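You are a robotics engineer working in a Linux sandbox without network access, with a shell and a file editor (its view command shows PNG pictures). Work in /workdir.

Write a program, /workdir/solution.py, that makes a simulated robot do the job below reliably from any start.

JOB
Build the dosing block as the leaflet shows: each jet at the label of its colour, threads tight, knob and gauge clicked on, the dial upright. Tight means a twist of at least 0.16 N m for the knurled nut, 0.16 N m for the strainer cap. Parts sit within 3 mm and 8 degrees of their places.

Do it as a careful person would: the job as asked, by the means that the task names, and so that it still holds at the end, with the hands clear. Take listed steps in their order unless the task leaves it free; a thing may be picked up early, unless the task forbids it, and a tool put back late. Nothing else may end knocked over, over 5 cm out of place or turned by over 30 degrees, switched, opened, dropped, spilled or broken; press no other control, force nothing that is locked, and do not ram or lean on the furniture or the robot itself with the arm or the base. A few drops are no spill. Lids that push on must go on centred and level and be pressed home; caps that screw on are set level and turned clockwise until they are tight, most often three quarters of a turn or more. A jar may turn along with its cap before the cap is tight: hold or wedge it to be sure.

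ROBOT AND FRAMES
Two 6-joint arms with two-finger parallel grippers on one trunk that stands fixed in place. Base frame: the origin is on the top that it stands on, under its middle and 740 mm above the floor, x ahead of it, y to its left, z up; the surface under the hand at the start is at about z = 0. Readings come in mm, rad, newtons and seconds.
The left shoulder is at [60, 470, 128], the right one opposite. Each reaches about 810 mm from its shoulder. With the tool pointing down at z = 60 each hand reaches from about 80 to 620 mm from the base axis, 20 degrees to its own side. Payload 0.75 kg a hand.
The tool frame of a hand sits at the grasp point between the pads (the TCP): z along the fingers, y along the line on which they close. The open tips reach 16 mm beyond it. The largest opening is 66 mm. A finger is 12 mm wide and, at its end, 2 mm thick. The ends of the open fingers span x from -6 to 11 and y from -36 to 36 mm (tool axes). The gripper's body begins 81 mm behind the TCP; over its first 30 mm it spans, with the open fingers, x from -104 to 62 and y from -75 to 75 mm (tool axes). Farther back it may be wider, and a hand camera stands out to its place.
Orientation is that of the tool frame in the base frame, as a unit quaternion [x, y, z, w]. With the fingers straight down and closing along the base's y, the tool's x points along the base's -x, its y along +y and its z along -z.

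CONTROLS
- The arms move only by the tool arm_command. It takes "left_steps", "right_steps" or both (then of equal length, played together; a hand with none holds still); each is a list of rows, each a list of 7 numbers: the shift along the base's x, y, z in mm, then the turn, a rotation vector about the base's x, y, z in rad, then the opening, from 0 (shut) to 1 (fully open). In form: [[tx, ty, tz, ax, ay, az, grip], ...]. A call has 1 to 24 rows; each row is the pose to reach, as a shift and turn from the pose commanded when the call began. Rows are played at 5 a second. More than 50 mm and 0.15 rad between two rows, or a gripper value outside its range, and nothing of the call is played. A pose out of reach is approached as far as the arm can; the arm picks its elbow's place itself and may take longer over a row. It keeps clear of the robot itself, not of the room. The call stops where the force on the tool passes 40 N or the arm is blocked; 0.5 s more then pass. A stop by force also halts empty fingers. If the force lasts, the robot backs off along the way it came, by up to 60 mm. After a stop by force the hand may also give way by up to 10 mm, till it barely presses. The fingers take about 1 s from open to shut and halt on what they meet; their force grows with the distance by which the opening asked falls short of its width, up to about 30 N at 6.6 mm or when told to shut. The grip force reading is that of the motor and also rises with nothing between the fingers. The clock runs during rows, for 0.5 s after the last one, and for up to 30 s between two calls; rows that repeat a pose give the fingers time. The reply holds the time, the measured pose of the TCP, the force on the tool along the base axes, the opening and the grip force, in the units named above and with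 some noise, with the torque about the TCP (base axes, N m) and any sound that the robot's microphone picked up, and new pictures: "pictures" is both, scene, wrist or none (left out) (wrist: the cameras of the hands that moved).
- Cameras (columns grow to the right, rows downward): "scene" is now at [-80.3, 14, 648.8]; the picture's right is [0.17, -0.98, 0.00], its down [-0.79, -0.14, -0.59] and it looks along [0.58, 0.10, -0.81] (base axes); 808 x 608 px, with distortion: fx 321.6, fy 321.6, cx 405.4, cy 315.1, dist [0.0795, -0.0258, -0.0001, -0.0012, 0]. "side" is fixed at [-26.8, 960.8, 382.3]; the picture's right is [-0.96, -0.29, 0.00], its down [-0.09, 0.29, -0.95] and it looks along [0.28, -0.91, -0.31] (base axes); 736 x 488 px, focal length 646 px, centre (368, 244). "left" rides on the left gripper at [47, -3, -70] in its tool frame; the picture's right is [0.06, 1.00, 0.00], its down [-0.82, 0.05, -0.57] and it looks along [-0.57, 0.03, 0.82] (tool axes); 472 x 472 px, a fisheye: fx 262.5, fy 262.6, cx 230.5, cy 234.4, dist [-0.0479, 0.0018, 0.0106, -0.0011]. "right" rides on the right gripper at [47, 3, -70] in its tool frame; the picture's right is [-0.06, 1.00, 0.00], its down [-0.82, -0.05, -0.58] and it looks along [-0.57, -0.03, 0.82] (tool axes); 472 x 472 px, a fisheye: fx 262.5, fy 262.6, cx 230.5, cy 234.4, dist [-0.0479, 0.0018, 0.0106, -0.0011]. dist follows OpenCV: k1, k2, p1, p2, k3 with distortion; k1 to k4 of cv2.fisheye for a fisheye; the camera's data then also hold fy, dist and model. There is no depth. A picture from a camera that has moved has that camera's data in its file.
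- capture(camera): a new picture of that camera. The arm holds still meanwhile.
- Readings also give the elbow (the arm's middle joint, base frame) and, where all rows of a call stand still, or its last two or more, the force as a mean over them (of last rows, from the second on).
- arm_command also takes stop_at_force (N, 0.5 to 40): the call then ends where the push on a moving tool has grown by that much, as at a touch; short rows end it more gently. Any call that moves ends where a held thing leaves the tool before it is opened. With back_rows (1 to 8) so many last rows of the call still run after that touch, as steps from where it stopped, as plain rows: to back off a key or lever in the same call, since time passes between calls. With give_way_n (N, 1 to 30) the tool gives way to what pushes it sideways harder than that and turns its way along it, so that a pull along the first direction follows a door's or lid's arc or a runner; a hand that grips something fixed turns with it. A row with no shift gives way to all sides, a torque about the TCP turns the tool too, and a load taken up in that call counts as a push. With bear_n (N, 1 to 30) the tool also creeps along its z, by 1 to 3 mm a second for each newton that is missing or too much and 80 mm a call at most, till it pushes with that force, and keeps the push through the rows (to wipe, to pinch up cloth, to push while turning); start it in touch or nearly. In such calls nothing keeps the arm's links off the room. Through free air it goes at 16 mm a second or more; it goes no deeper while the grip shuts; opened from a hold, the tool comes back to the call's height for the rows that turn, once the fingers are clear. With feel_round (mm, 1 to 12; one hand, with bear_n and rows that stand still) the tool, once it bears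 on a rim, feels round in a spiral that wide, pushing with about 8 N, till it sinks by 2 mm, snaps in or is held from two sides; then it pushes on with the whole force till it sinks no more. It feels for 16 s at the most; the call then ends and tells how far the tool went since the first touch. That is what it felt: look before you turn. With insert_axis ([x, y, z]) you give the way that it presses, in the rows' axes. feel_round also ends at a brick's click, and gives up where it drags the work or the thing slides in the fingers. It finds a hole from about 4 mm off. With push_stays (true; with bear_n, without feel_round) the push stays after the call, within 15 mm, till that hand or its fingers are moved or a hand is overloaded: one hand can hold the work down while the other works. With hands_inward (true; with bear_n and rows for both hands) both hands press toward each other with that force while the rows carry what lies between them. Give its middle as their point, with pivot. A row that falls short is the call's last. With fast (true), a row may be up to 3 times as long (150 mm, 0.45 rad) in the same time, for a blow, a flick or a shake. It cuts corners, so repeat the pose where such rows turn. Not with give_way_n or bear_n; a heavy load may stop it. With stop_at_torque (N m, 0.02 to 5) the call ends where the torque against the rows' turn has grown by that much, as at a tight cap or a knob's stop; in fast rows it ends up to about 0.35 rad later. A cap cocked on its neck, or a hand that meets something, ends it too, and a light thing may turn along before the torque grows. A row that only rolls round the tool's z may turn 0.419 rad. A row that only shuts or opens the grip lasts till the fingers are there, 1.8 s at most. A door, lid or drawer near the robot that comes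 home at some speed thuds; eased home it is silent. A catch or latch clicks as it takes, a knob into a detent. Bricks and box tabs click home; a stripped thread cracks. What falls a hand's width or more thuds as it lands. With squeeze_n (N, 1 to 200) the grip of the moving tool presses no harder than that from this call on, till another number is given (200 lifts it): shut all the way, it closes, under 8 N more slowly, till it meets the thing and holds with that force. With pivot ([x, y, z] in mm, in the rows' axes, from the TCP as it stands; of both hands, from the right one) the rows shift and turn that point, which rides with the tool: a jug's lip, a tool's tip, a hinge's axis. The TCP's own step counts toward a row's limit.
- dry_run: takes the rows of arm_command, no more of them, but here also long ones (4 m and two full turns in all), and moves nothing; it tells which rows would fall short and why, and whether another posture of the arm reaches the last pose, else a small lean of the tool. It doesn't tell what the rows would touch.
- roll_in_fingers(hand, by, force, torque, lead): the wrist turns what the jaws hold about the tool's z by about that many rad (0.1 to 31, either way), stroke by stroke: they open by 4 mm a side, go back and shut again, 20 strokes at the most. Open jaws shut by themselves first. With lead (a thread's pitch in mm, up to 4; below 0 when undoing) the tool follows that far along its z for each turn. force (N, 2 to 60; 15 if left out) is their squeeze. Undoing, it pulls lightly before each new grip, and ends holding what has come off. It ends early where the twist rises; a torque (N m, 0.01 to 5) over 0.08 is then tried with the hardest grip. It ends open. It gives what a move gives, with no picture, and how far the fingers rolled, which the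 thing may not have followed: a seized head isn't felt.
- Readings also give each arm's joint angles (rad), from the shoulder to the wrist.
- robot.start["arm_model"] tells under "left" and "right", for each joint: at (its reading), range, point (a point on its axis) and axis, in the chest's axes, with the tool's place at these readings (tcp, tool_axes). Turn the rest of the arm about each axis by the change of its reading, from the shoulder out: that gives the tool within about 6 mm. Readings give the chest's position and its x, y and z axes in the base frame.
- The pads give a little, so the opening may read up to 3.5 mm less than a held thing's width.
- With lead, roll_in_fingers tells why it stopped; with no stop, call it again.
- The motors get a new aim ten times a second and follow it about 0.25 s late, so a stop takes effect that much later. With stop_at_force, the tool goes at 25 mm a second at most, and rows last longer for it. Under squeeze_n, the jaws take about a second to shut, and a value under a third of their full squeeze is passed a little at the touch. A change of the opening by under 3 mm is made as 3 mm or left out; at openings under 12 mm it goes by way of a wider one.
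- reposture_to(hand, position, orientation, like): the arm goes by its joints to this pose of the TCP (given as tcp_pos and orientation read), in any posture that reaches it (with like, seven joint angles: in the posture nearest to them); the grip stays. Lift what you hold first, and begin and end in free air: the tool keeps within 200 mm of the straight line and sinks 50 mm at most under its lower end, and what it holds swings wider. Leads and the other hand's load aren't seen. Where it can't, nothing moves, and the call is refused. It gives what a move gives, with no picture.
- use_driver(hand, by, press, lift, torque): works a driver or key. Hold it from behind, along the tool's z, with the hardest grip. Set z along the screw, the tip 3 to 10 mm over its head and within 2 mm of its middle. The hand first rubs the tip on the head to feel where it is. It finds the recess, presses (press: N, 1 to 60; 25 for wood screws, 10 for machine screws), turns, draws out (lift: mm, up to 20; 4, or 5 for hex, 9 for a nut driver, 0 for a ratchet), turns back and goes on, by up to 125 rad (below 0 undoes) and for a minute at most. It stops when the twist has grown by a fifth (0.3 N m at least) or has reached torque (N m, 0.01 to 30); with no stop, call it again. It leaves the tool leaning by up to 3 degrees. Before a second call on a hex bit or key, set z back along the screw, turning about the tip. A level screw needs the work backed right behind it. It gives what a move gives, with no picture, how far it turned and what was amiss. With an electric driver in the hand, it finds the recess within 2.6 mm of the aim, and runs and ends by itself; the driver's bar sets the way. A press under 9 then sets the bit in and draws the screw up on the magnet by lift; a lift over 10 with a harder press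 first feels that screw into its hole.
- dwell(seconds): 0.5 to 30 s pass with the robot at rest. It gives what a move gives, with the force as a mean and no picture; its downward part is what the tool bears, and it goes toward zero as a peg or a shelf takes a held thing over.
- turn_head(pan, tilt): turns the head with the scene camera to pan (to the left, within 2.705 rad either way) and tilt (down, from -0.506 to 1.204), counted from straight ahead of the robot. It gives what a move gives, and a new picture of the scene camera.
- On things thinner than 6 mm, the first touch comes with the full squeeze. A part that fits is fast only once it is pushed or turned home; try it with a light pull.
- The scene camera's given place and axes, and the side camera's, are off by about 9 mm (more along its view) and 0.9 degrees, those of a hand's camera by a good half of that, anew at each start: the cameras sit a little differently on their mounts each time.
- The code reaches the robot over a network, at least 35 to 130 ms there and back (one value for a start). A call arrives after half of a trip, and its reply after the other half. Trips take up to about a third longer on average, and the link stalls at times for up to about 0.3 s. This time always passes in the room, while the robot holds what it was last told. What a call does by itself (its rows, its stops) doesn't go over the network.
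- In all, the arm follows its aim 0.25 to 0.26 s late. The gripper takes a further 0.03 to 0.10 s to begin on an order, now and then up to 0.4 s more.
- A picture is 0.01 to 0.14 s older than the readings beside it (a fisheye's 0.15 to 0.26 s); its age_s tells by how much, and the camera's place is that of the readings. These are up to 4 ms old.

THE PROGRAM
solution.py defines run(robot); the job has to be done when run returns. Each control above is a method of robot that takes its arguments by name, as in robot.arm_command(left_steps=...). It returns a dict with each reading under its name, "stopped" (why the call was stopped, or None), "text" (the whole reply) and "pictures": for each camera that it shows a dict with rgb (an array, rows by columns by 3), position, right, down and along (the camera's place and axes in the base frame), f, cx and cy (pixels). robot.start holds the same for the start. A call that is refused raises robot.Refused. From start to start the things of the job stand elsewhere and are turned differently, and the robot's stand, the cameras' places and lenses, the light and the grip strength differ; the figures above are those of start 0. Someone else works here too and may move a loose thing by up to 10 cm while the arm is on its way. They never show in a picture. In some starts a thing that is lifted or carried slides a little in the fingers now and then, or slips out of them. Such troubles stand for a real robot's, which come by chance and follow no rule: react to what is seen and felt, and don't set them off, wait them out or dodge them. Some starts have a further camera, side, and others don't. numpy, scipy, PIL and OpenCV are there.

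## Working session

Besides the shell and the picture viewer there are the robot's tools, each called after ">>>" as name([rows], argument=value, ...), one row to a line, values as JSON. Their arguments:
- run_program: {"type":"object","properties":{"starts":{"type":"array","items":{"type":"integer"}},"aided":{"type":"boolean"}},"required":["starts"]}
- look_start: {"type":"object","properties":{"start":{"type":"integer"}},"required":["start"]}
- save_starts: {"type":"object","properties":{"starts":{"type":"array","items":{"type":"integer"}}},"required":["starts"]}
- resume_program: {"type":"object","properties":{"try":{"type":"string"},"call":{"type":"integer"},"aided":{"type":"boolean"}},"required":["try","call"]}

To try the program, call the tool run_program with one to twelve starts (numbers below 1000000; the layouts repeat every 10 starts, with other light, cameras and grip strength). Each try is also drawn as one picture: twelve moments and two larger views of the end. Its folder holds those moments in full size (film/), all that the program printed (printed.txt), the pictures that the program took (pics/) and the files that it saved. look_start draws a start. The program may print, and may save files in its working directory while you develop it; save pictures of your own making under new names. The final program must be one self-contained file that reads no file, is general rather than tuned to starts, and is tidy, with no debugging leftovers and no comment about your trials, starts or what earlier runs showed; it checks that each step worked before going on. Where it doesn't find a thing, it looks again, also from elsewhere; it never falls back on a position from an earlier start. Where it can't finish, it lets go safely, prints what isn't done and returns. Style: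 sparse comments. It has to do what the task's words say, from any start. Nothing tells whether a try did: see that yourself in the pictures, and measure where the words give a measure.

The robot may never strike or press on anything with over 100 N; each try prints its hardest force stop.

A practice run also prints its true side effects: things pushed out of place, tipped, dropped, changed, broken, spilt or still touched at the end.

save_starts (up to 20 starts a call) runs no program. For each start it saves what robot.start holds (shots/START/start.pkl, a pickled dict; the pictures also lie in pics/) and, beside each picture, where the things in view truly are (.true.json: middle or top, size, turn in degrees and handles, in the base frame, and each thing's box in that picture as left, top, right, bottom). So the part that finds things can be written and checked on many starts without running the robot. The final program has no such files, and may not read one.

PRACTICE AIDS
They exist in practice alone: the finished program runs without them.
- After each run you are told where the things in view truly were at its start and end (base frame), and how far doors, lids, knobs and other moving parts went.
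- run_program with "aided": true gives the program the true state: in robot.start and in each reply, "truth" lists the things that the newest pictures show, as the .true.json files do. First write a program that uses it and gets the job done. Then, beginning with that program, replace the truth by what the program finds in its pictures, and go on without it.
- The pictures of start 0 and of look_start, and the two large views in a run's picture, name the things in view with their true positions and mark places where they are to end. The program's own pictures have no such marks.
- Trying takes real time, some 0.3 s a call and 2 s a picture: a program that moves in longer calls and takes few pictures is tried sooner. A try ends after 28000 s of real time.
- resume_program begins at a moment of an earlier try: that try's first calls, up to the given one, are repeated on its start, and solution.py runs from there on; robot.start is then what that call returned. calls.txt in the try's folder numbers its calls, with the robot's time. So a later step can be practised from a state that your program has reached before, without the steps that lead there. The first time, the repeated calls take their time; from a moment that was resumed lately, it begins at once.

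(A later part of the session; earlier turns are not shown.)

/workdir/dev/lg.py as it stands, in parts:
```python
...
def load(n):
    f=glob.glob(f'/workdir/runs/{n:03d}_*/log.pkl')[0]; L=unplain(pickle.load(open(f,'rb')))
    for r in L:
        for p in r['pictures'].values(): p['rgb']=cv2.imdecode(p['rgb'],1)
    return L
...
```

```bash
cd /workdir/dev; cat p4_job.py; cat dbg.py; cat res.sh; cat build.py; cat lg.py
```

```text
# ---------------------------------------------------------------- the job

@dataclass
class Step:
    """A part and its place. Heights are those of its foot, in the block's frame."""
    kind: Kind
    site: np.ndarray
    entry: float       # where it would land on a rim if it were off centre
    seat: float
    clear: float       # top of what stands there before it
    fastening: str = "none"


def plan(colours):
    rim = PORTS[0][2]
    shoulder = rim + VALVE.height - VALVE.layers[0][2]
    jet_seat = shoulder - JETS["red"].layers[0][2]
    jet_top, barb = jet_seat + JETS["red"].height, shoulder + TAIL.height
    return [*(Step(VALVE, port, rim, shoulder - VALVE.height, rim) for port in PORTS),
            *(Step(JETS[colour], port, shoulder, jet_seat, shoulder) for colour, port in zip(colours, PORTS)),
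            *(Step(TAIL, port, jet_top, shoulder, jet_top) for port in PORTS),
            *(Step(NUT, port, rim, 48.0, barb, "screw") for port in PORTS),
            Step(STRAINER, STRAINER_PORT, STRAINER_PORT[2], DECK, STRAINER_PORT[2]),
            Step(CAP, STRAINER_PORT, STRAINER_PORT[2], DECK + 2, DECK + STRAINER.height, "screw"),
            Step(GAUGE, SOCKET, SOCKET[2], DECK, SOCKET[2], "click"),
            Step(KNOB, SPINDLE, SPINDLE[2] + 12, SPINDLE[2], SPINDLE[2] + 12, "click")]


def hand_points(gap):
    """Points on the outside of the hand, in the tool's frame."""
    fingers = [finger_hull(gap, side, np.arange(0, 61, 6)) for side in (1, -1)]
    boxes = (((40, 62), (-18, 18), -72), ((-104, -40), (-25, 25), -88), ((-40, 40), (-75, 75), -81))
    faces = [[[x, y, z] for x in np.linspace(*xs, 5) for y in np.linspace(*ys, 7)] for xs, ys, z in boxes]
    return np.concatenate(fingers + faces)


def distance_to(points, pose, layers):
    local = pose.inv()(points)
    across = np.linalg.norm(local[..., :2], axis=-1)
    return np.min([np.hypot((across - radius).clip(0), np.maximum(bottom - local[..., 2], local[..., 2] - top).clip(0))
                   for radius, bottom, top in layers], 0)


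def clutter(view, points):
    """How sharply the picture's colour changes at these points: a tray's rim or an unknown thing."""
    around = points[..., None, :] + 1.2 * np.array([EX, -EX, EY, -EY])
    colours = view.colours(around)
    change = abs(colours[..., ::2, :] - colours[..., 1::2, :]).sum((-1, -2)) / (colours.sum(-1).mean(-1) + 60)
    return change * view.sees(around).all(-1)


class Job:
    def __init__(self, robot):
        self.robot = robot
        self.arms = [Arm(robot, "left"), Arm(robot, "right")]
        self.block, self.steps = None, []
        self.loose, self.done, self.views = [], [], []

    # ------------------------------------------------------------ what is where

    @property
    def fitted(self):
        return [Thing(step.kind, self.block.pose * pose) for step, pose in self.done]

    def use(self, arm):
        for other in self.arms:
            if other is not arm:
                other.park()
        return arm

    def prepare(self):
        score, self.block = find_block(View(self.robot.start["pictures"]["scene"]), np.array([300.0, 0, 0]), 260)
        for pan, tilt in ((0.0, 1.0), (0.5, 1.0), (-0.5, 1.0)):
            if score > 0.6:
                break
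            for arm in self.arms:
                arm.park()
            picture = self.robot.turn_head(pan=pan, tilt=tilt)["pictures"]["scene"]
            score, self.block = find_block(View(picture), np.array([300.0, 0, 0]), 350)
        if score <= 0.6:
            raise Trouble("the dosing block is not to be seen")
        self.steps = plan(self.block.colours)
        self.arms.sort(key=lambda arm: norm(arm.chain.shoulder - self.block.pose.p))
        for arm in self.arms:
            calibrate(self.use(arm), self.block, known=arm is not self.arms[0])
            self.survey(arm, 3)

    def over_block(self, point, margin=0.0):
        return bool((abs(self.block.pose.inv()(point)[:2]) < np.array([125, 78]) + margin).all())

    def observe(self, view, centre, half, kinds=KINDS, fallen=False):
        """Enters what the picture shows into the list of loose things."""
        found = [thing for kind in kinds for thing in detect(view, kind, centre, half, fallen=fallen)]
        fresh = []
        for thing in sorted(found, key=lambda thing: -thing.score):
            def apart(other):
                return norm((other.middle - thing.middle)[:2]) > 0.8 * (other.kind.radius + thing.kind.radius)

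            if not self.over_block(thing.middle) and all(map(apart, fresh)):
                fresh.append(thing)
                self.loose = [*filter(apart, self.loose), thing]
        return fresh

    def survey(self, arm, count):
        inward = -np.sign(arm.chain.shoulder[1])
        for turn, reach in ((0.6, 450), (0.8, 290), (0.1, 320), (0.1, 470), (1.1, 450), (-0.5, 380))[:count]:
            pose = Pose(arm.chain.shoulder * [1, 1, 0] + reach * heading(inward * turn) + 190 * EZ, rot(inward * turn * EZ) @ DOWN)
            arm.travel(arm.leaned(pose))
            self.views.append(arm.look())
            self.observe(self.views[-1], self.views[-1].pose.p * [1, 1, 0], 250)
        say("loose", [(t.kind.name, *t.pose.p.round().tolist()) for t in self.loose])  #D

    def see_block(self, view, held=()):
        things = [*self.fitted, *held]
        for reaches in ((4, 3, 2, 1.5), (2, 1.5, 1.5)):
            sharp = view.scale(self.block.pose(DECK * EZ))
            match = align(view, self.block.outline(view, things), view.pose.p * [1, 1, 0] + DECK * EZ,
                          (3, 3, 3, 0.01, 0.01, 0.02), [max(1.5, mm * sharp) for mm in reaches])
            say("block", match.score, match.seen, match.motion(view.pose.p * [1, 1, 0]) - view.pose.p * [1, 1, 0], rotvec(match.motion.R) * 57.3)  #D
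            self.block.pose = match.motion * self.block.pose

    def clearance(self, tool, gap, but=None):
        """The least distance between the hand and anything known."""
        points = tool(hand_points(gap))
        solids = [(thing.pose, thing.kind.layers) for thing in self.loose + self.fitted
                  if thing is not but and norm(thing.pose.p - tool.p) < 220]
        solids += [(self.block.pose * pose, layers) for pose, layers in BOSSES]
        solids += [(Pose(arm.chain.shoulder * [1, 1, 0]), [(85, 0, 200)]) for arm in self.arms]
        solids.append((Pose(), [(60, 0, 700)]))
        local = self.block.pose.inv()(points)
        body = np.linalg.norm((abs(local) - [113, 67, DECK]).clip(0), axis=1)
        return min(body.min(), *(distance_to(points, *solid).min() for solid in solids))

    # ------------------------------------------------------------ picking up

    def grasp_for(self, arm, thing, view=None):
        """The best tool pose to grip a standing thing in, or None."""
        kind, best = thing.kind, (np.inf, None)
        gap = kind.width + 14
        for yaw in bearing(-arm.pose.R[:, 0]) + np.arange(24) * np.pi / 12:
            R = rot(yaw * EZ) @ DOWN
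            tool = Pose(thing.pose(kind.tips * EZ) - R @ [0 if kind in (NUT, CAP) else PAD, 0, TIP], R)
            joints = arm.solve(tool)
            if joints is None:
                continue
            cost = 0.1 * abs(joints[5]) + 0.05 * abs(joints[5] - arm.joints[5]) + 0.4 * max(0, 9 - self.clearance(tool, gap, thing))
            if view is not None and tool.p[2] - TIP < 17:
                tips = tool([[PAD + x, side * y, 0] for x in (-5, 0, 5) for side in (1, -1)
                             for y in np.arange(kind.width / 2 + 1, gap / 2 + 5, 1.5)]) * [1, 1, 0] + 9 * EZ
                cost += 4 * np.mean(clutter(view, tips) * ~hidden(tips, view.pose.p, thing.pose, kind.layers, 2))
            best = min(best, (cost, tool), key=lambda entry: entry[0])
        return best[1]

    def inspect(self, arm, thing):
        """Looks at a loose thing from close above. Returns it as seen and its grasp, or Nones."""
        tool = self.grasp_for(arm, thing)
        for _ in range(4):
            arm.set_gap(FULL_GAP)
            hover = tool.up(thing.kind.height - thing.kind.tips + 32)
            arm.travel(arm.leaned(hover), hover.p[2] if norm((hover.p - arm.pose.p)[:2]) < 15 else CRUISE)
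            view = arm.look()
            self.loose = [other for other in self.loose if other is not thing]
            seen = [other for other in self.observe(view, thing.middle, 120) if other.kind is thing.kind]
            if not seen:
                break
            thing = min(seen, key=lambda other: norm(other.middle - thing.middle))
            thing.fit(view, (2, 2, 3, 0.03, 0.03, 1e-4), (1.5, 1, 0.7), self.loose)
            tool = self.grasp_for(arm, thing, view)
            say("seen", thing.kind.name, thing.pose.p, thing.pose.tilt * 57.3, thing.score)  #D
            remember(things=[(thing.kind.name, thing.pose)])  #D
            if tool is None:
                break
            if norm((tool.p - arm.pose.p)[:2]) < 12 and norm(tool.minus(arm.pose)[3:]) < 0.6:
                return thing, tool
        return None, None

    def pick(self, arm, thing, tool):
        """Grips and lifts the thing. Returns its pose in the hand, or None."""
        kind = thing.kind
        arm.set_gap(kind.width + 14)
        arm.approach(tool, np.array([PAD, 0, TIP]))
        held = arm.pose.inv() * thing.pose
        arm.set_gap(0)
        say("gripped", arm.gap, held.p)  #D
        self.loose.remove(thing)
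        arm.move(arm.pose.up(45), 12)
        if -4.5 < arm.gap - kind.width < 2:
            return Pose([held.p[0], 0, held.p[2]], swing(held.axis, unit(held.axis * [1, 0, 1])) @ held.R)
        arm.set_gap(FULL_GAP)
        return None

    def free_spot(self, arms, near):
        """A bare, flat place on the table that these arms reach."""
        points = grid(np.array([250.0, 0, 1]) + near * [0, 1, 0], 220, 2.5)
        disc = cv2.getStructuringElement(cv2.MORPH_ELLIPSE, (29, 29))
        rough = np.min([cv2.dilate(cv2.blur(np.where(view.sees(points), clutter(view, points), 1), (2, 2)), disc)
                        for view in self.views], 0)
        options = []
        for point, roughness in zip(points[::5, ::5].reshape(-1, 3), rough[::5, ::5].ravel()):
            room = min([norm((thing.middle - point)[:2]) - thing.kind.radius for thing in self.loose] + [norm(point) - 75])
            if room > 45 and not self.over_block(point, 30):
                edge = np.max(abs(self.block.pose.inv()(point)[:2]) - [125, 78])
                options.append((20 * max(roughness, 0.05) + norm(point - near) / 400 - min(room, edge, 75) / 30, point))
        for _, point in sorted(options, key=lambda option: option[0]):
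            if all(arm.solve(Pose(point + 90 * EZ, rot(bearing(point - arm.chain.shoulder) * EZ) @ DOWN)) is not None for arm in arms):
                say("spot", point, _)  #D
                return point
        raise Trouble("there is no free place on the table")

    def put_down(self, arm, kind, held, spot):
        """Stands the held thing on the table."""
        options = []
        for yaw in np.arange(24) * np.pi / 12:
            tool = self.tool_for(held, spot, yaw)
            joints = arm.solve(tool)
            if joints is not None:
                options.append((0.1 * abs(joints[5]) + 0.4 * max(0, 20 - self.clearance(tool, kind.width + 14)), yaw))
        yaw = min(options)[1]
        arm.travel(arm.leaned(self.tool_for(held, spot + 35 * EZ, yaw)))
        held = self.see_held(arm, arm.look(), kind, held)
        arm.approach(self.tool_for(held, spot + 8 * EZ, yaw), held.p)
        arm.lower(self.tool_for(held, spot - 9 * EZ, yaw), held.p, push=2.5, stride=1.5)
        thing = Thing(kind, arm.pose * held)
        say("put down", thing.pose.p, thing.pose.axis * 57.3)  #D
        arm.set_gap(kind.width + 14)
        arm.move(arm.pose.up(55), 12)
        self.loose.append(thing)
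        return thing

    # ------------------------------------------------------------ fitting

    def see_held(self, arm, view, kind, held):
        """The held thing's pose in the hand as the picture shows it, or None."""
        thing = Thing(kind, held)
        view = view.at(arm.mount)
        thing.fit(view, (2, 0.7, 2, 0.01, 0.05, 1e-4), (3, 2, 1.5, 1))
        thing.fit(view, (1, 0.5, 1.5, 0.01, 0.03, 1e-4), (1, 0.7, 0.5))
        say("held", thing.score, thing.pose.p, "moved", thing.pose.p - held.p, "axis", thing.pose.axis * 57.3)  #D
        return thing.pose if thing.score > 0.5 else None

    def target(self, step, height):
        """Where the part's foot has to be at that height."""
        tops = [pose(done.kind.height * EZ) for done, pose in self.done if done.site is step.site]
        middle = tops[-1] if tops else step.site
        return self.block.pose([middle[0], middle[1], height])

    def tool_for(self, held, foot, yaw):
        R = rot(yaw * EZ) @ DOWN
        R = swing(R @ held.axis, self.block.pose.axis) @ R
        return Pose(foot - R @ held.p, R)

    def yaw_for(self, arm, step, held):
        """A turn of the hand from which its camera sees the block well."""
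        best = (np.inf, None)
        for yaw in np.arange(24) * np.pi / 12:
            tool = self.tool_for(held, self.target(step, step.seat), yaw)
            joints = arm.solve(tool)
            if joints is not None:
                eye = self.block.pose.inv()(tool(arm.mount.p))
                cost = norm(eye[:2] * [0.6, 1]) / 40 + max(0, abs(joints[5]) - 2.2) + 0.4 * max(0, 9 - self.clearance(tool.up(3), step.kind.width + 10) - 3)
                best = min(best, (cost, yaw), key=lambda entry: entry[0])
        return best[1]

    def place(self, arm, step, held):
        yaw = self.yaw_for(arm, step, held)
        arm.travel(arm.leaned(self.tool_for(held, self.target(step, step.clear + 22), yaw)))
        view = arm.look()
        held = self.see_held(arm, view, step.kind, held)
        self.see_block(view, [Thing(step.kind, arm.pose * held)])
        remember(things=[(step.kind.name, arm.pose * held)], block=self.block.pose)  #D
        arm.approach(self.tool_for(held, self.target(step, step.entry + 3), yaw), held.p)
        arm.lower(self.tool_for(held, self.target(step, step.entry - 3), yaw), held.p, stride=1.5)
        arm.lower(self.tool_for(held, self.target(step, step.seat - 3), yaw), held.p, stride=3)
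        foot = self.block.pose.inv()(arm.pose(held.p))
        say("foot", foot - [*step.site[:2], step.seat], "entry", foot[2] - step.entry)  #D
        checkpoint(self)  #D
        if step.fastening == "screw":
            self.screw(arm, step, held)
        elif step.fastening == "click":
            self.click(arm, step, held)
        elif foot[2] > step.entry - 3:
            arm.play(np.zeros((4, 6)), bear_n=8, feel_round=3)
            say(arm.reply["text"][-400:])  #D
            foot = self.block.pose.inv()(arm.pose(held.p))
            say("foot", foot - [*step.site[:2], step.seat], "entry", foot[2] - step.entry)  #D
        arm.set_gap(step.kind.width + 12)
        arm.move(arm.pose.up(50), 12)
        arm.set_gap(FULL_GAP)
        view = arm.look()
        self.see_block(view)
        thing = Thing(step.kind, self.block.pose * Pose([*step.site[:2], step.seat]))
        thing.fit(view, (1.5, 1.5, 3, 0.03, 0.03, 1e-4), (3, 2, 1.5, 1, 0.7), self.fitted)
        local = self.block.pose.inv() * thing.pose
        say("PLACED", step.kind.name, thing.score, local.p - [*step.site[:2], step.seat], local.axis * 57.3)  #D
        remember(things=[(step.kind.name, thing.pose)], block=self.block.pose)  #D
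        self.done.append((step, local))

    def screw(self, arm, step, held):
        for _ in range(2):
            arm.note(self.robot.roll_in_fingers(hand=arm.side, by=9.0, torque=0.25, lead=3.0))
            say(arm.reply["text"], self.block.pose.inv()(arm.pose(held.p)) - [*step.site[:2], 0])  #D

    def click(self, arm, step, held):
        for _ in range(12):
            arm.play([[0, 0, -1.5, 0, 0, 0]])
            say(arm.force, self.block.pose.inv()(arm.pose(held.p)) - [*step.site[:2], 0], [l for l in arm.reply["text"].splitlines() if not l.startswith(("left", "right", "chest", "head", "time"))])  #D
            if arm.force[2] > 30:
                break
        while arm.force[2] > 6:
            arm.play([[0, 0, 2, 0, 0, 0]])

    def work(self):
        if not self.steps:
            self.prepare()
        for step in self.steps[len(self.done):STOP]:
            checkpoint(self)  #D
            arm = self.arms[0]
            thing = max((thing for thing in self.loose if thing.kind is step.kind), key=lambda thing: thing.score)
            if self.grasp_for(arm, thing) is None:
                other = self.use(self.arms[1])
                held = self.pick(other, *self.inspect(other, thing))
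                thing = self.put_down(other, step.kind, held, self.free_spot(self.arms, np.array([200.0, 0, 0])))
            thing, tool = self.inspect(self.use(arm), thing)
            held = self.pick(arm, thing, tool)
            self.place(arm, step, held)
        arm.park()


def run(robot):
    Job(robot).work()


# ---- debugging
import pickle, time, traceback, zlib
np.set_printoptions(suppress=True, linewidth=220, precision=2)
LOG = []
NCALL = [0]
def say(*a):
    print(f"[{NCALL[0]}]", *[np.round(x, 2) if isinstance(x, (float, np.ndarray)) else x for x in a])
class Spy:
    def __init__(s, robot): s._r = robot; s.start = robot.start; s.Refused = robot.Refused; s.keep("start", {}, robot.start)
    def keep(s, name, k, r):
        r2 = dict(r); r2["pictures"] = {n: dict(p, rgb=cv2.imencode(".png", p["rgb"])[1]) for n, p in (r.get("pictures") or {}).items()}
        LOG.append(dict(r2, call=name, args=k, n=NCALL[0]))
    def __getattr__(s, name):
        def f(**k):
            r = getattr(s._r, name)(**k); NCALL[0] += 1; s.keep(name, k, r)
            if r.get("stopped"): say("STOPPED", r["stopped"])
            if "out of reach" in r.get("text", ""): say("SHORT")
            return r
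        return f
def remember(**k): LOG[-1].update({n: copy.deepcopy(v) for n, v in k.items()})
def plain(x):
    if isinstance(x, Pose): return ("Pose", x.p, x.R)
    if isinstance(x, dict): return {k: plain(v) for k, v in x.items()}
    if isinstance(x, (list, tuple)): return [plain(v) for v in x]
    return x
_look = Arm.look
def look(self):
    v = _look(self); remember(side=self.side, cam=v.pose, tool=self.pose, mount=self.mount, gain=self.gain, errors=self.errors); return v
Arm.look = look
class Freezer(pickle.Pickler):
    def persistent_id(s, o):
        if isinstance(o, type) and o.__module__ == Pose.__module__: return ("class", o.__name__)
        if isinstance(o, Kind): return ("kind", o.name)
        if isinstance(o, Step): return ("step", [x is o for x in s.job.steps].index(True), s.job.block.colours)
        if isinstance(o, Spy): return ("robot",)
        if isinstance(o, dict) and "text" in o and "pictures" in o: return ("reply",)
class Thawer(pickle.Unpickler):
    def persistent_load(s, p):
        if p[0] == "class": return globals()[p[1]]
        if p[0] == "kind": return [k for k in KINDS if k.name == p[1]][0]
        if p[0] == "step":
            s.steps = s.steps or plan(p[2]); return s.steps[p[1]]
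        return s.robot if p[0] == "robot" else s.robot.start
def checkpoint(job):
    if not globals().get("SAVE"): return
    with open(f"state_{NCALL[0]}.pkl", "wb") as f:
        p = Freezer(f); p.job = job; p.dump(job)
    say("checkpoint", len(job.done))
def restore(robot, path):
    t = Thawer(open(path, "rb")); t.robot, t.steps = robot, None; job = t.load(); job.steps = t.steps or plan(job.block.colours)
    NCALL[0] = int(path.split("_")[-1][:-4]); return job
_run = run
def run(robot):
    t = time.time()
    try: _run(Spy(robot))
    except Exception: traceback.print_exc(file=__import__("sys").stdout)
    pickle.dump(plain(LOG), open("log.pkl", "wb")); print("calls", NCALL[0], "real", round(time.time() - t), "cpu", round(time.process_time()), "sim", LOG[-1].get("time_s"))
# res.sh TRYDIR CALL [extra]
cd /workdir/dev
cat > xr.py <<F
SAVE=True
def run(robot):
    job=restore(robot,"$(ls -d /workdir/runs/$1*)/state_$2.pkl")
    ${3:-job.work()}
F
python build.py debug xr.py
import sys,re,glob
# build.py [final|debug] [extra files...]
mode=sys.argv[1]; src=''.join(open(f).read() for f in sorted(glob.glob('/workdir/dev/p[0-9]_*.py')))
if mode=='final':
    src=''.join(l for l in src.splitlines(True) if not l.rstrip().endswith('#D'))
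    open('/workdir/solution.py','w').write(src)
else:
    lib=src+'\nnp.set_printoptions(suppress=True,linewidth=220,precision=2)\ndef say(*a):\n    if VERBOSE: print(*[np.round(x,2) if isinstance(x,(float,np.ndarray)) else x for x in a])\nVERBOSE=True\ndef remember(**k): pass\n'
    open('/workdir/dev/lib.py','w').write(lib)
    if mode=='debug':
        extra=[open(f).read() for f in sys.argv[2:]]
        open('/workdir/solution.py','w').write(src+'\n\n'+'\n'.join(extra)+open('/workdir/dev/dbg.py').read())
print(len(src.splitlines()),'lines')
import pickle,glob,numpy as np,cv2,sys
from lib import *
from cam import sheet
def unplain(x):
    if isinstance(x,tuple) and len(x)==3 and isinstance(x[0],str) and x[0]=='Pose': return Pose(x[1],x[2])
    if isinstance(x,dict): return {k:unplain(v) for k,v in x.items()}
    if isinstance(x,list): return [unplain(v) for v in x]
    return x
def load(n):
    f=glob.glob(f'/workdir/runs/{n:03d}_*/log.pkl')[0]; L=unplain(pickle.load(open(f,'rb')))
    for r in L:
        for p in r['pictures'].values(): p['rgb']=cv2.imdecode(p['rgb'],1)
    return L
def view(r):
    v=View(r['pictures'][r['side']],r['gain']); h=v.at(r['mount'])
    v.free[int(v.middle[1]+0.45*v.focal[1]):]=0
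    for side in (1,-1):
        c=h.project(finger_hull(r[r['side']+'_opening']-1.5,side,np.arange(-1,70,5)))
        cv2.fillConvexPoly(v.free,cv2.convexHull(c.round().astype(np.int32)),0)
    return v.at(r['cam'])
def draw(v,edges=(),k=2,mask=False,crop=None):
    im=cv2.resize(v.rgb.clip(0,255).astype('u1'),None,fx=k,fy=k,interpolation=cv2.INTER_CUBIC)
    if mask:
        m=cv2.resize(v.free,None,fx=k,fy=k)<.5; im[m]=im[m]*.7+[60,0,60]
    for i,e in enumerate(edges):
        P=e.points if hasattr(e,'points') else e
        for u in v.project(P): cv2.circle(im,tuple(int(x) for x in ((u+.5)*k-.5).round()),1,[(255,0,255),(0,255,255),(255,0,0),(0,255,0)][i%4],-1)
    if crop is not None:
        c,h=crop; u=(v.project(c)*k).astype(int); h*=k; im=np.pad(im,((h,h),(h,h),(0,0)))[max(u[1],0):max(u[1],0)+2*h,max(u[0],0):max(u[0],0)+2*h]
    return im
class Rb:
    def __init__(s,st): s.start=st
```

```bash
cd /workdir; ls; ls runs; ls runs/016_start0 | head -30; ls *.png dev/*.png /tmp/*.png 2>/dev/null | head -40; cat shots/0/pics/000_scene.true.json | head -c 3500
```

```text
dev
pics
runs
shots
solution.py
start0
002_start1
003_start0
004_start0
005_start0
006_start0
007_start0
008_start0
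009_start0
010_start0
011_start0
012_start0
013_start0
014_start0
015_start0
016_start0
calls.txt
film
film.png
log.pkl
printed.txt
solution.py
/tmp/a.png
/tmp/b.png
/tmp/c.png
{"time_s": 0.0, "things": [{"name": "dosing block", "centre": [315.0, 106.0, 30.0], "size": [250.0, 156.0, 60.0], "yaw": -166.0, "tilt": 0, "foot_top_z": [0.0, 60.0], "box": [356, 289, 430, 387]}, {"name": "check valve", "centre": [405.0, 417.0, 17.0], "size": [25.0, 25.0, 26.0], "yaw": -90.0, "tilt": 0, "foot_top_z": [4.0, 30.0], "box": [273, 276, 285, 289]}, {"name": "green jet", "centre": [330.0, 293.0, 13.0], "size": [18.0, 18.0, 17.0], "yaw": -90.0, "tilt": 0, "foot_top_z": [4.0, 21.0], "box": [312, 310, 321, 319]}, {"name": "hose tail", "centre": [223.0, 487.0, 22.0], "size": [26.0, 26.0, 43.0], "yaw": 121.0, "tilt": 0, "foot_top_z": [0.0, 43.0], "box": [206, 330, 224, 347]}, {"name": "check valve", "centre": [405.0, 355.0, 17.0], "size": [25.0, 25.0, 26.0], "yaw": -90.0, "tilt": 0, "foot_top_z": [4.0, 30.0], "box": [297, 280, 308, 293]}, {"name": "blue jet", "centre": [292.0, 442.0, 13.0], "size": [18.0, 18.0, 17.0], "yaw": 66.0, "tilt": 0, "foot_top_z": [4.0, 21.0], "box": [244, 313, 254, 322]}, {"name": "hose tail", "centre": [161.0, 328.0, 22.0], "size": [26.0, 26.0, 43.0], "yaw": 124.0, "tilt": 0, "foot_top_z": [0.0, 43.0], "box": [265, 368, 281, 385]}, {"name": "check valve", "centre": [405.0, 293.0, 17.0], "size": [25.0, 25.0, 26.0], "yaw": -90.0, "tilt": 0, "foot_top_z": [4.0, 30.0], "box": [321, 284, 332, 297]}, {"name": "red jet", "centre": [318.0, 372.0, 13.0], "size": [18.0, 18.0, 17.0], "yaw": 178.0, "tilt": 0, "foot_top_z": [4.0, 21.0], "box": [279, 309, 288, 318]}, {"name": "hose tail", "centre": [170.0, 262.0, 22.0], "size": [26.0, 26.0, 43.0], "yaw": 39.0, "tilt": 0, "foot_top_z":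 [0.0, 43.0], "box": [298, 369, 312, 387]}, {"name": "mesh strainer", "centre": [330.0, -115.0, 24.0], "size": [20.0, 20.0, 40.0], "yaw": -90.0, "tilt": 0, "foot_top_z": [4.0, 44.0], "box": [483, 334, 496, 350]}, {"name": "knurled nut", "centre": [405.0, -107.0, 23.0], "size": [38.0, 38.0, 38.0], "yaw": -90.0, "tilt": 0, "foot_top_z": [4.0, 42.0], "box": [477, 304, 497, 326]}, {"name": "knurled nut", "centre": [405.0, -175.0, 23.0], "size": [38.0, 38.0, 38.0], "yaw": -90.0, "tilt": 0, "foot_top_z": [4.0, 42.0], "box": [506, 309, 527, 331]}, {"name": "knurled nut", "centre": [405.0, -243.0, 23.0], "size": [38.0, 38.0, 38.0], "yaw": -90.0, "tilt": 0, "foot_top_z": [4.0, 42.0], "box": [534, 313, 559, 336]}, {"name": "strainer cap", "centre": [337.0, -205.0, 26.0], "size": [38.0, 38.0, 44.0], "yaw": -4.0, "tilt": 0, "foot_top_z": [4.0, 48.0], "box": [519, 334, 543, 358]}, {"name": "flow knob", "centre": [227.0, -142.0, 15.0], "size": [34.0, 34.0, 21.0], "yaw": 34.0, "tilt": 0, "foot_top_z": [4.0, 25.0], "box": [490, 379, 509, 398]}]}
```

View /workdir/start0/pics/000_scene.png

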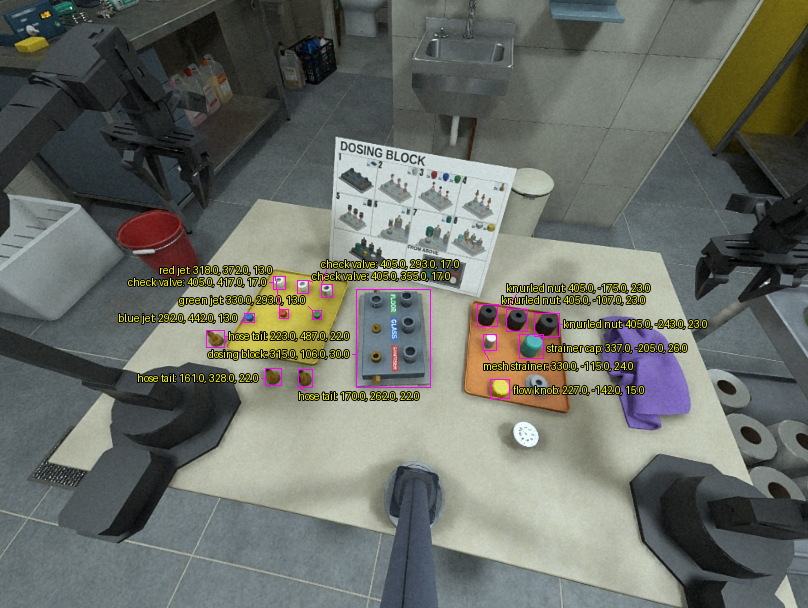

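```bash
cd /workdir; for d in runs/003* runs/004* runs/005*; do echo $d; ls $d/pics 2>/dev/null | grep png | tr '\n' ' '; echo; done; ls pics | head; cat runs/003*/calls.txt | cut -c1-120 | head -40
```

```text
runs/003_start0
000_left.png 000_right.png 000_scene.png 000_side.png 001_left.png 002_left.png 003_left.png 005_left.png 006_left.png 007_left.png 011_right.png 013_right.png 014_right.png 015_right.png 017_right.png 018_right.png 022_left.png 024_left.png 025_left.png 026_left.png 029_left.png 030_left.png 032_left.png 033_right.png 034_right.png 036_right.png 037_right.png 
runs/004_start0
000_left.png 000_right.png 000_scene.png 000_side.png 001_left.png 002_left.png 004_left.png 005_left.png 008_left.png 009_left.png 010_left.png 012_left.png 013_left.png 014_left.png 016_left.png 017_left.png 018_left.png 020_left.png 021_left.png 022_left.png 023_left.png 025_left.png 026_left.png 027_left.png 028_left.png 030_left.png 031_left.png 032_left.png 034_left.png 035_left.png 037_left.png 038_left.png 039_left.png 041_left.png 042_left.png 043_left.png 046_left.png 047_left.png 048_left.png 050_left.png 051_left.png 117_left.png 119_left.png 120_left.png 121_left.png 122_left.png 124_left.png 126_right.png 128_right.png 129_right.png 130_right.png 
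runs/005_start0
000_left.png 000_right.png 000_scene.png 000_side.png 002_left.png 003_left.png 005_left.png 006_left.png 007_left.png 009_left.png 010_left.png 011_left.png 013_left.png 014_left.png 015_left.png 018_left.png 019_left.png 022_left.png 026_left.png 028_left.png 029_left.png 031_left.png 032_left.png 034_left.png 037_right.png 038_right.png 040_right.png 041_right.png 042_right.png 044_right.png 045_right.png 048_right.png 052_right.png 
grip.png
scenes0.png
scenes1.png
scenes2.png
t.png
t2.png
1 3.2 s arm_command
2 5.0 s arm_command
3 6.7 s arm_command
4 8.6 s arm_command
5 10.5 s arm_command
6 12.3 s arm_command
7 14.2 s arm_command
8 16.5 s arm_command
9 19.4 s arm_command
10 21.4 s arm_command
11 23.1 s arm_command
12 24.9 s arm_command
13 26.8 s arm_command
14 28.6 s arm_command
15 30.3 s arm_command
16 33.3 s arm_command
17 36.3 s arm_command
18 38.3 s arm_command
19 39.8 s arm_command
20 41.4 s arm_command
21 43.6 s arm_command
22 45.8 s arm_command
23 47.6 s arm_command
24 49.8 s arm_command
25 52.1 s arm_command
26 53.7 s arm_command
27 55.1 s arm_command
28 55.9 s arm_command
29 57.5 s arm_command
```

```bash
cd /workdir; python -c "
import cv2,glob,numpy as np
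fs=sorted(glob.glob('runs/003_start0/pics/0*_left.png'))+sorted(glob.glob('runs/003_start0/pics/0*_right.png'))
ims=[]
for f in fs:
    im=cv2.resize(cv2.imread(f),(200,200)); cv2.putText(im,f[-13:-4],(2,14),0,.5,(0,0,255),1); ims.append(im)
while len(ims)%7: ims.append(ims[0]*0)
cv2.imwrite('/tmp/a.png',np.vstack([np.hstack(ims[i:i+7]) for i in range(0,len(ims),7)]))
"
```

```text
(no output)
```

View /tmp/a.png

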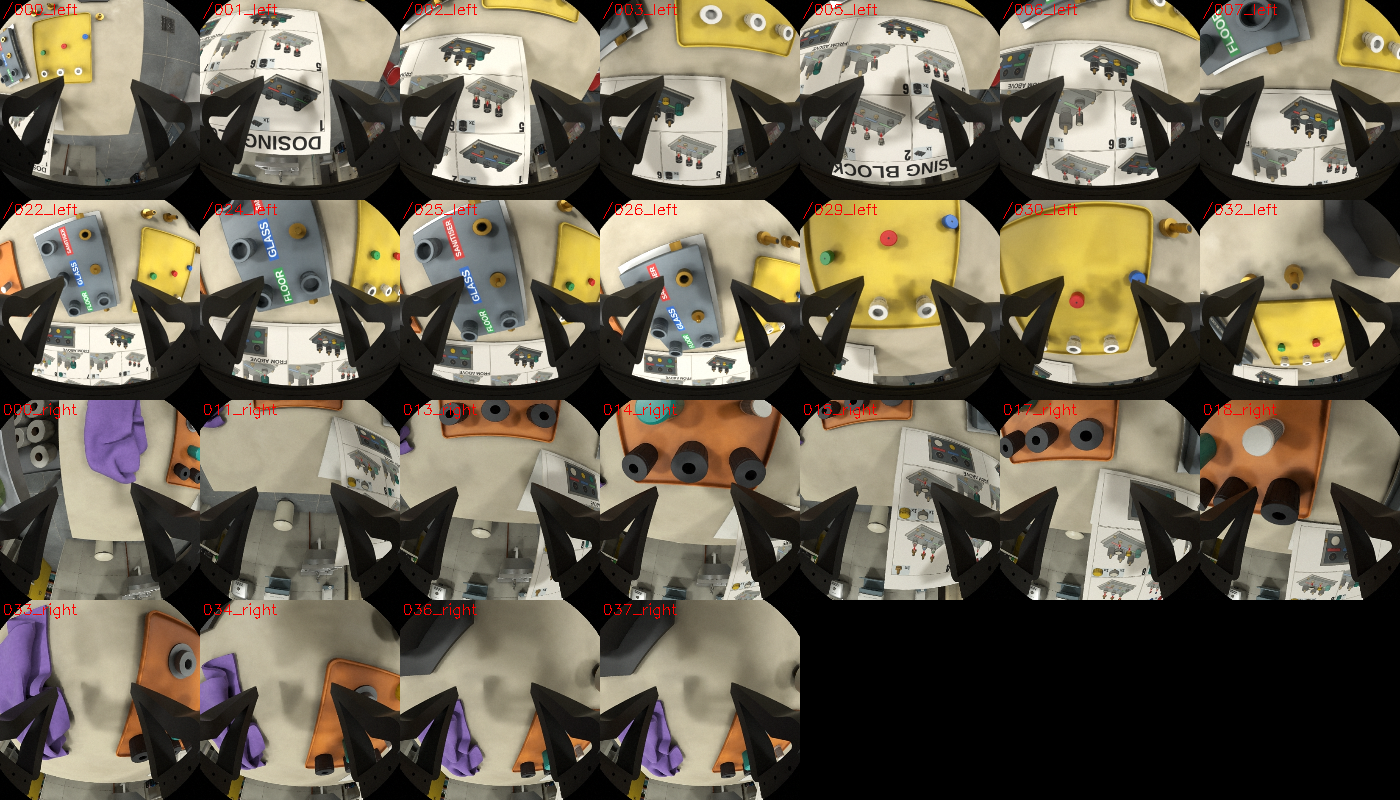

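```bash
cd /workdir; python -c "
import cv2,glob,numpy as np
a=cv2.imread('runs/003_start0/pics/015_right.png')[60:380,200:472][::-1,::-1]
b=cv2.imread('runs/003_start0/pics/017_right.png')[150:470,180:452][::-1,::-1]
cv2.imwrite('/tmp/a.png',cv2.resize(np.hstack([a,b]),None,fx=2.8,fy=2.8,interpolation=cv2.INTER_CUBIC))
"
```

```text
(no output)
```

View /tmp/a.png

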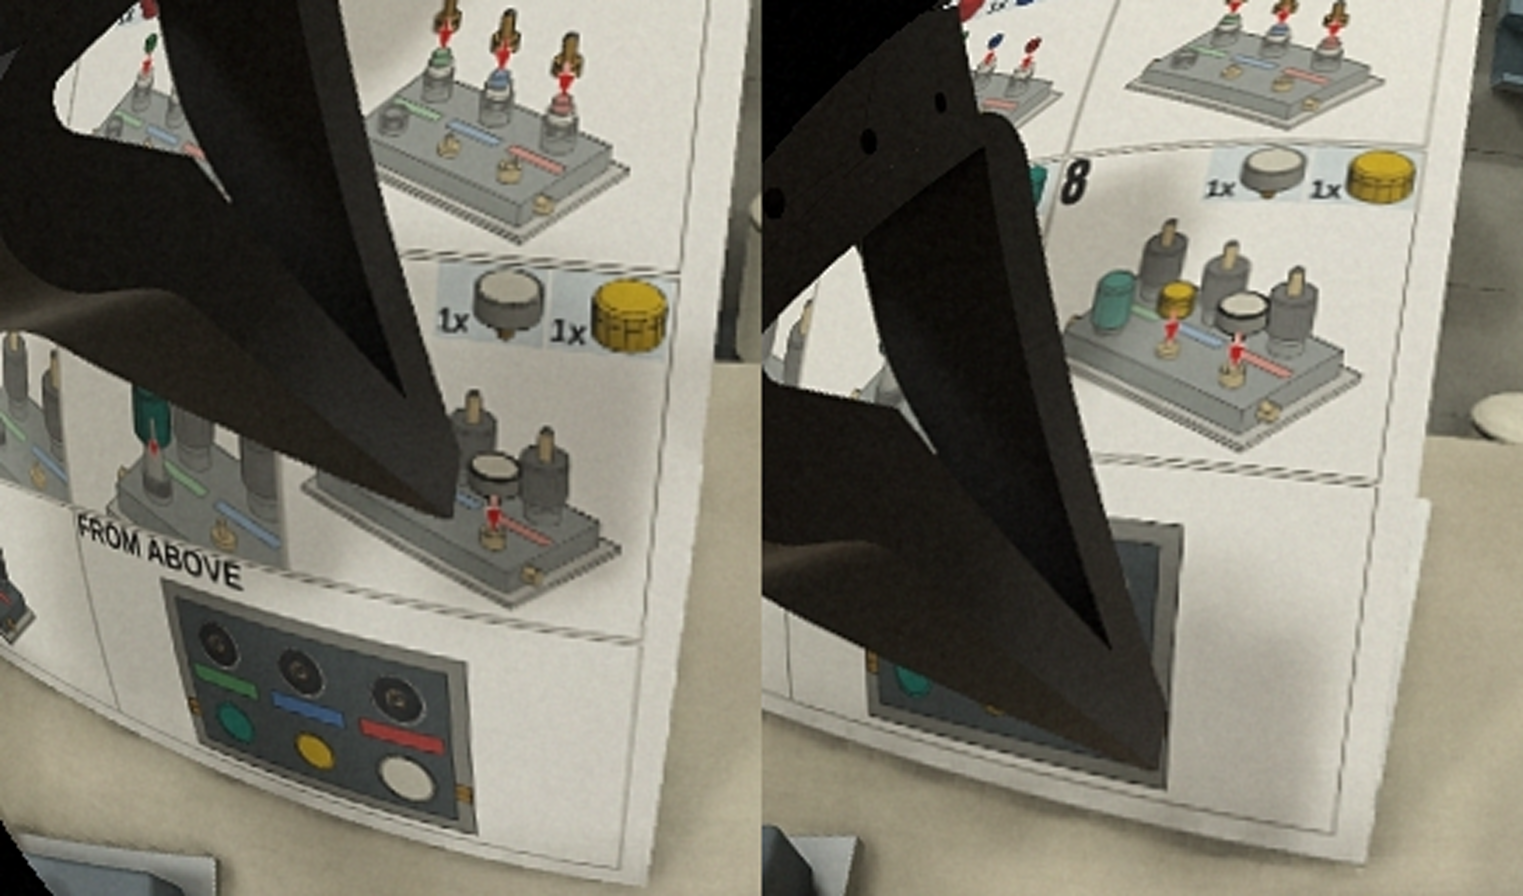

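```bash
cd /workdir; grep -v "lower" runs/016_start0/printed.txt | cut -c1-200 | tail -60; python - <<'E'
import sys; sys.path.insert(0,'/workdir/dev')
import os; os.chdir('/workdir/dev')
from lg import *
L=load(16); print(L[-1]['text']); print([k for k in L[-1] if k not in('pictures',)])
E
```

```text
[445] back q6 2.6 [-0.06  0.82 -4.56] [-0.33  0.34] [ 3.5 -4.3 -2.7] [ 0.2   0.05 -0.02] 
[446] shut q6 2.59 [ 0.25  0.71 -2.07] [-0.41  0.41] [-2.2  4.2  0.3] [-0.1  -0.2  -0.01] 
[447] turn 0.6 q6 1.98 [ 0.5  -0.2  -0.35] [-1.45 -0.85] [-3.4  3.2 -2.7] [-0.06 -0.23  0.  ] 
[448] turn 1.2 q6 1.38 [ 1.27 -0.62 -0.3 ] [-1.54 -1.1 ] [-0.6  0.8 -1.3] [-0.05 -0.15 -0.03] 
[449] turn 1.8 q6 0.77 [ 0.37 -1.28  0.2 ] [-1.72 -1.39] [ 2.6 -3.9  0.4] [ 0.1   0.04 -0.02] 
[450] turn 2.4 q6 0.17 [ 0.63 -0.35 -0.83] [-1.61 -1.46] [ 4.  -5.6  0.4] [0.13 0.13 0.03] 
[451] turn 3.0 q6 -0.43 [ 0.44 -0.12 -1.32] [-1.72 -1.47] [ 3.6 -4.  -0.6] [0.   0.01 0.02] 
[452] turn 3.6 q6 -1.03 [ 1.13  0.27 -1.43] [-1.39 -1.39] [ 2.2 -3.   0.9] [0.14 0.13 0.03] 
[453] turn 4.2 q6 -1.62 [-0.16 -0.04 -3.73] [-1.56 -1.3 ] [ 4.3 -4.  -0.8] [0.11 0.01 0.04] 
[454] turn 4.8 q6 -2.23 [-0.25  0.26 -3.71] [-1.54 -1.25] [ 1.4 -2.8  0.7] [0.37 0.13 0.05] 
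[463] back q6 2.63 [-0.7  -0.75 -6.31] [-0.16  0.13] [ 8.3 -9.8 -1. ] [0.2  0.02 0.  ] 
[464] shut q6 2.63 [ 0.17 -0.28 -6.16] [-0.16 -0.03] [  9.5 -11.4   0.3] [0.23 0.   0.  ] 
[468] turn 7.8 q6 0.21 [ 0.22  1.86 -5.92] [-1.82 -0.87] [-1.1  2.7  0.7] [ 0.3  -0.48  0.09] 
[481] back q6 2.62 [-0.58  0.55 -7.29] [-0.43  0.18] [ 3.9 -6.  -3.5] [-0.12 -0.18  0.  ] 
[482] shut q6 2.62 [ 0.45  1.04 -7.1 ] [-0.51  0.09] [ 6.9 -6.5  0.1] [ 0.17 -0.01  0.03] 
[485] turn 12.6 q6 0.8 [ 0.49  1.47 -6.97] [-1.78 -1.15] [-1.3  1.7 -2. ] [ 0.29 -0.39  0.05] 
[499] back q6 2.62 [ 0.44 -0.21 -7.7 ] [-0.07 -0.27] [ 7.9 -9.2 -2.7] [-0.13 -0.18 -0.02] 
[500] shut q6 2.62 [ 0.25  0.49 -7.33] [ 0.03 -0.34] [ 5.8 -7.  -0.4] [-0.08  0.14  0.03] 
[509] turn 17.3 q6 1.55 [-0.46  0.79 -7.52] [-0.56 -0.08] [ 1.3 -1.1  1.8] [ 0.28 -0.1   0.03] 
[517] turn 18.2 q6 0.58 [-0.37  1.69 -7.84] [-0.7  -0.26] [-6.9 10.2  1.8] [ 0.34 -0.05  0.05] 
[525] turn 19.2 q6 -0.38 [ 0.81  0.96 -8.28] [-1.01 -0.19] [-15.3  20.    6.7] [ 0.38 -0.12 -0.01] 
[533] turn 20.2 q6 -1.34 [ 1.18 -0.89 -8.63] [-0.45 -0.67] [ 2.6 -0.6  4.2] [0.6  0.45 0.03] 
[541] turn 21.1 q6 -2.28 [ 0.83 -0.83 -9.02] [-0.04 -0.42] [ 2.9 -1.5  0.8] [-0.01  0.25  0.04] 
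[551] back q6 2.59 [ -0.29   0.14 -13.07] [-0.4   0.24] [  9.3 -10.6  -1.1] [ 0.19  0.07 -0.02] 
[552] shut q6 2.59 [  1.     0.89 -12.81] [-0.39  0.08] [ 6.1 -6.9  0.1] [0.15 0.02 0.05] 
[558] turn 22.1 q6 1.89 [  2.05   0.9  -13.34] [-0.1  -0.51] [ 8.5 -7.5  0. ] [0.19 0.31 0.11] 
[564] turn 22.8 q6 1.19 [  2.51   1.46 -13.14] [-0.22 -0.11] [ 3.1 -0.9 -0.9] [ 0.14 -0.18  0.18] 
[565] turn 22.9 q6 1.09 [  2.48   1.28 -13.15] [-0.14 -0.15] [ 0.7  2.6 -2.6] [-0.33 -0.09  0.35] 
[566] turn 23.0 q6 0.98 [  2.47   1.09 -13.26] [-0.21 -0.11] [ 4.7 -0.7  1. ] [-0.1   0.02  0.39] 
[567] turn 23.2 q6 0.87 [  2.31   0.76 -13.26] [-0.15 -0.08] [ 4.3 -2.1  0.4] [-0.32 -0.22  0.41] 
[568] turn 23.3 q6 0.73 [ -0.47   1.13 -13.54] [-0.44  0.28] [ 7.2 -3.6  2.8] [-0.24 -0.05  0.3 ] 
[569] turn 23.4 q6 0.63 [ -1.51   1.37 -13.42] [-0.67  0.35] [ 7.7 -4.9  5.1] [ 0.24 -0.01  0.43] 
[570] turn 23.5 q6 0.52 [ -1.96   1.59 -13.83] [-0.67  0.4 ] [ 6.7 -3.3  6.4] [0.24 0.04 0.58] 
[571] open q6 0.46 [ -6.22  -2.56 -14.06] [-0.39  0.3 ] [ 4.  -4.3  0.8] [0.24 0.06 0.03] 
calls 574 real 225 cpu 1 sim 780.1
time_s: 780.1
left_tcp_pos: [328.4, 467.5, 235.9]
left_orientation: [-0.03, 0.999, -0.011, 0.025]
left_ft_force: [6.4, -0.8, 3.8]
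left_wrist_torque: [-0.12, 0.12, 0.0]
left_opening: 50.5
left_grip_force: 0.2
left_joint angles: [-0.007, -0.332, 0.0, 1.888, 0.023, 1.538, 0.052]
left_elbow: [19.2, 470.0, 431.0]
right_tcp_pos: [320.2, -467.6, 243.9]
right_orientation: [0.047, 0.998, 0.025, 0.014]
right_ft_force: [-0.8, -0.8, 0.6]
right_wrist_torque: [-0.02, 0.01, 0.03]
right_opening: 52.1
right_grip_force: 0.0
right_joint angles: [-0.03, -0.346, 0.0, 1.873, 0.051, 1.585, 0.065]
right_elbow: [13.9, -469.1, 430.0]
left joints allow a turn about the tool's z of: [2.967, -2.967]
chest position: [-0.1, -0.1, 128.1]
chest axes: [[1.0, 0.0, 0.0], [0.0, 1.0, 0.0], [0.0, 0.0, 1.0]]
head pan, tilt: [0.175, 0.939]
['stopped', 'text', 'time_s', 'left_tcp_pos', 'left_orientation', 'left_ft_force', 'left_wrist_torque', 'left_opening', 'left_grip_force', 'left_joint angles', 'left_elbow', 'right_tcp_pos', 'right_orientation', 'right_ft_force', 'right_wrist_torque', 'right_opening', 'right_grip_force', 'right_joint angles', 'right_elbow', "left joints allow a turn about the tool's z of", 'chest position', 'chest axes', 'head pan, tilt', 'truth', 'call', 'args', 'n']
```

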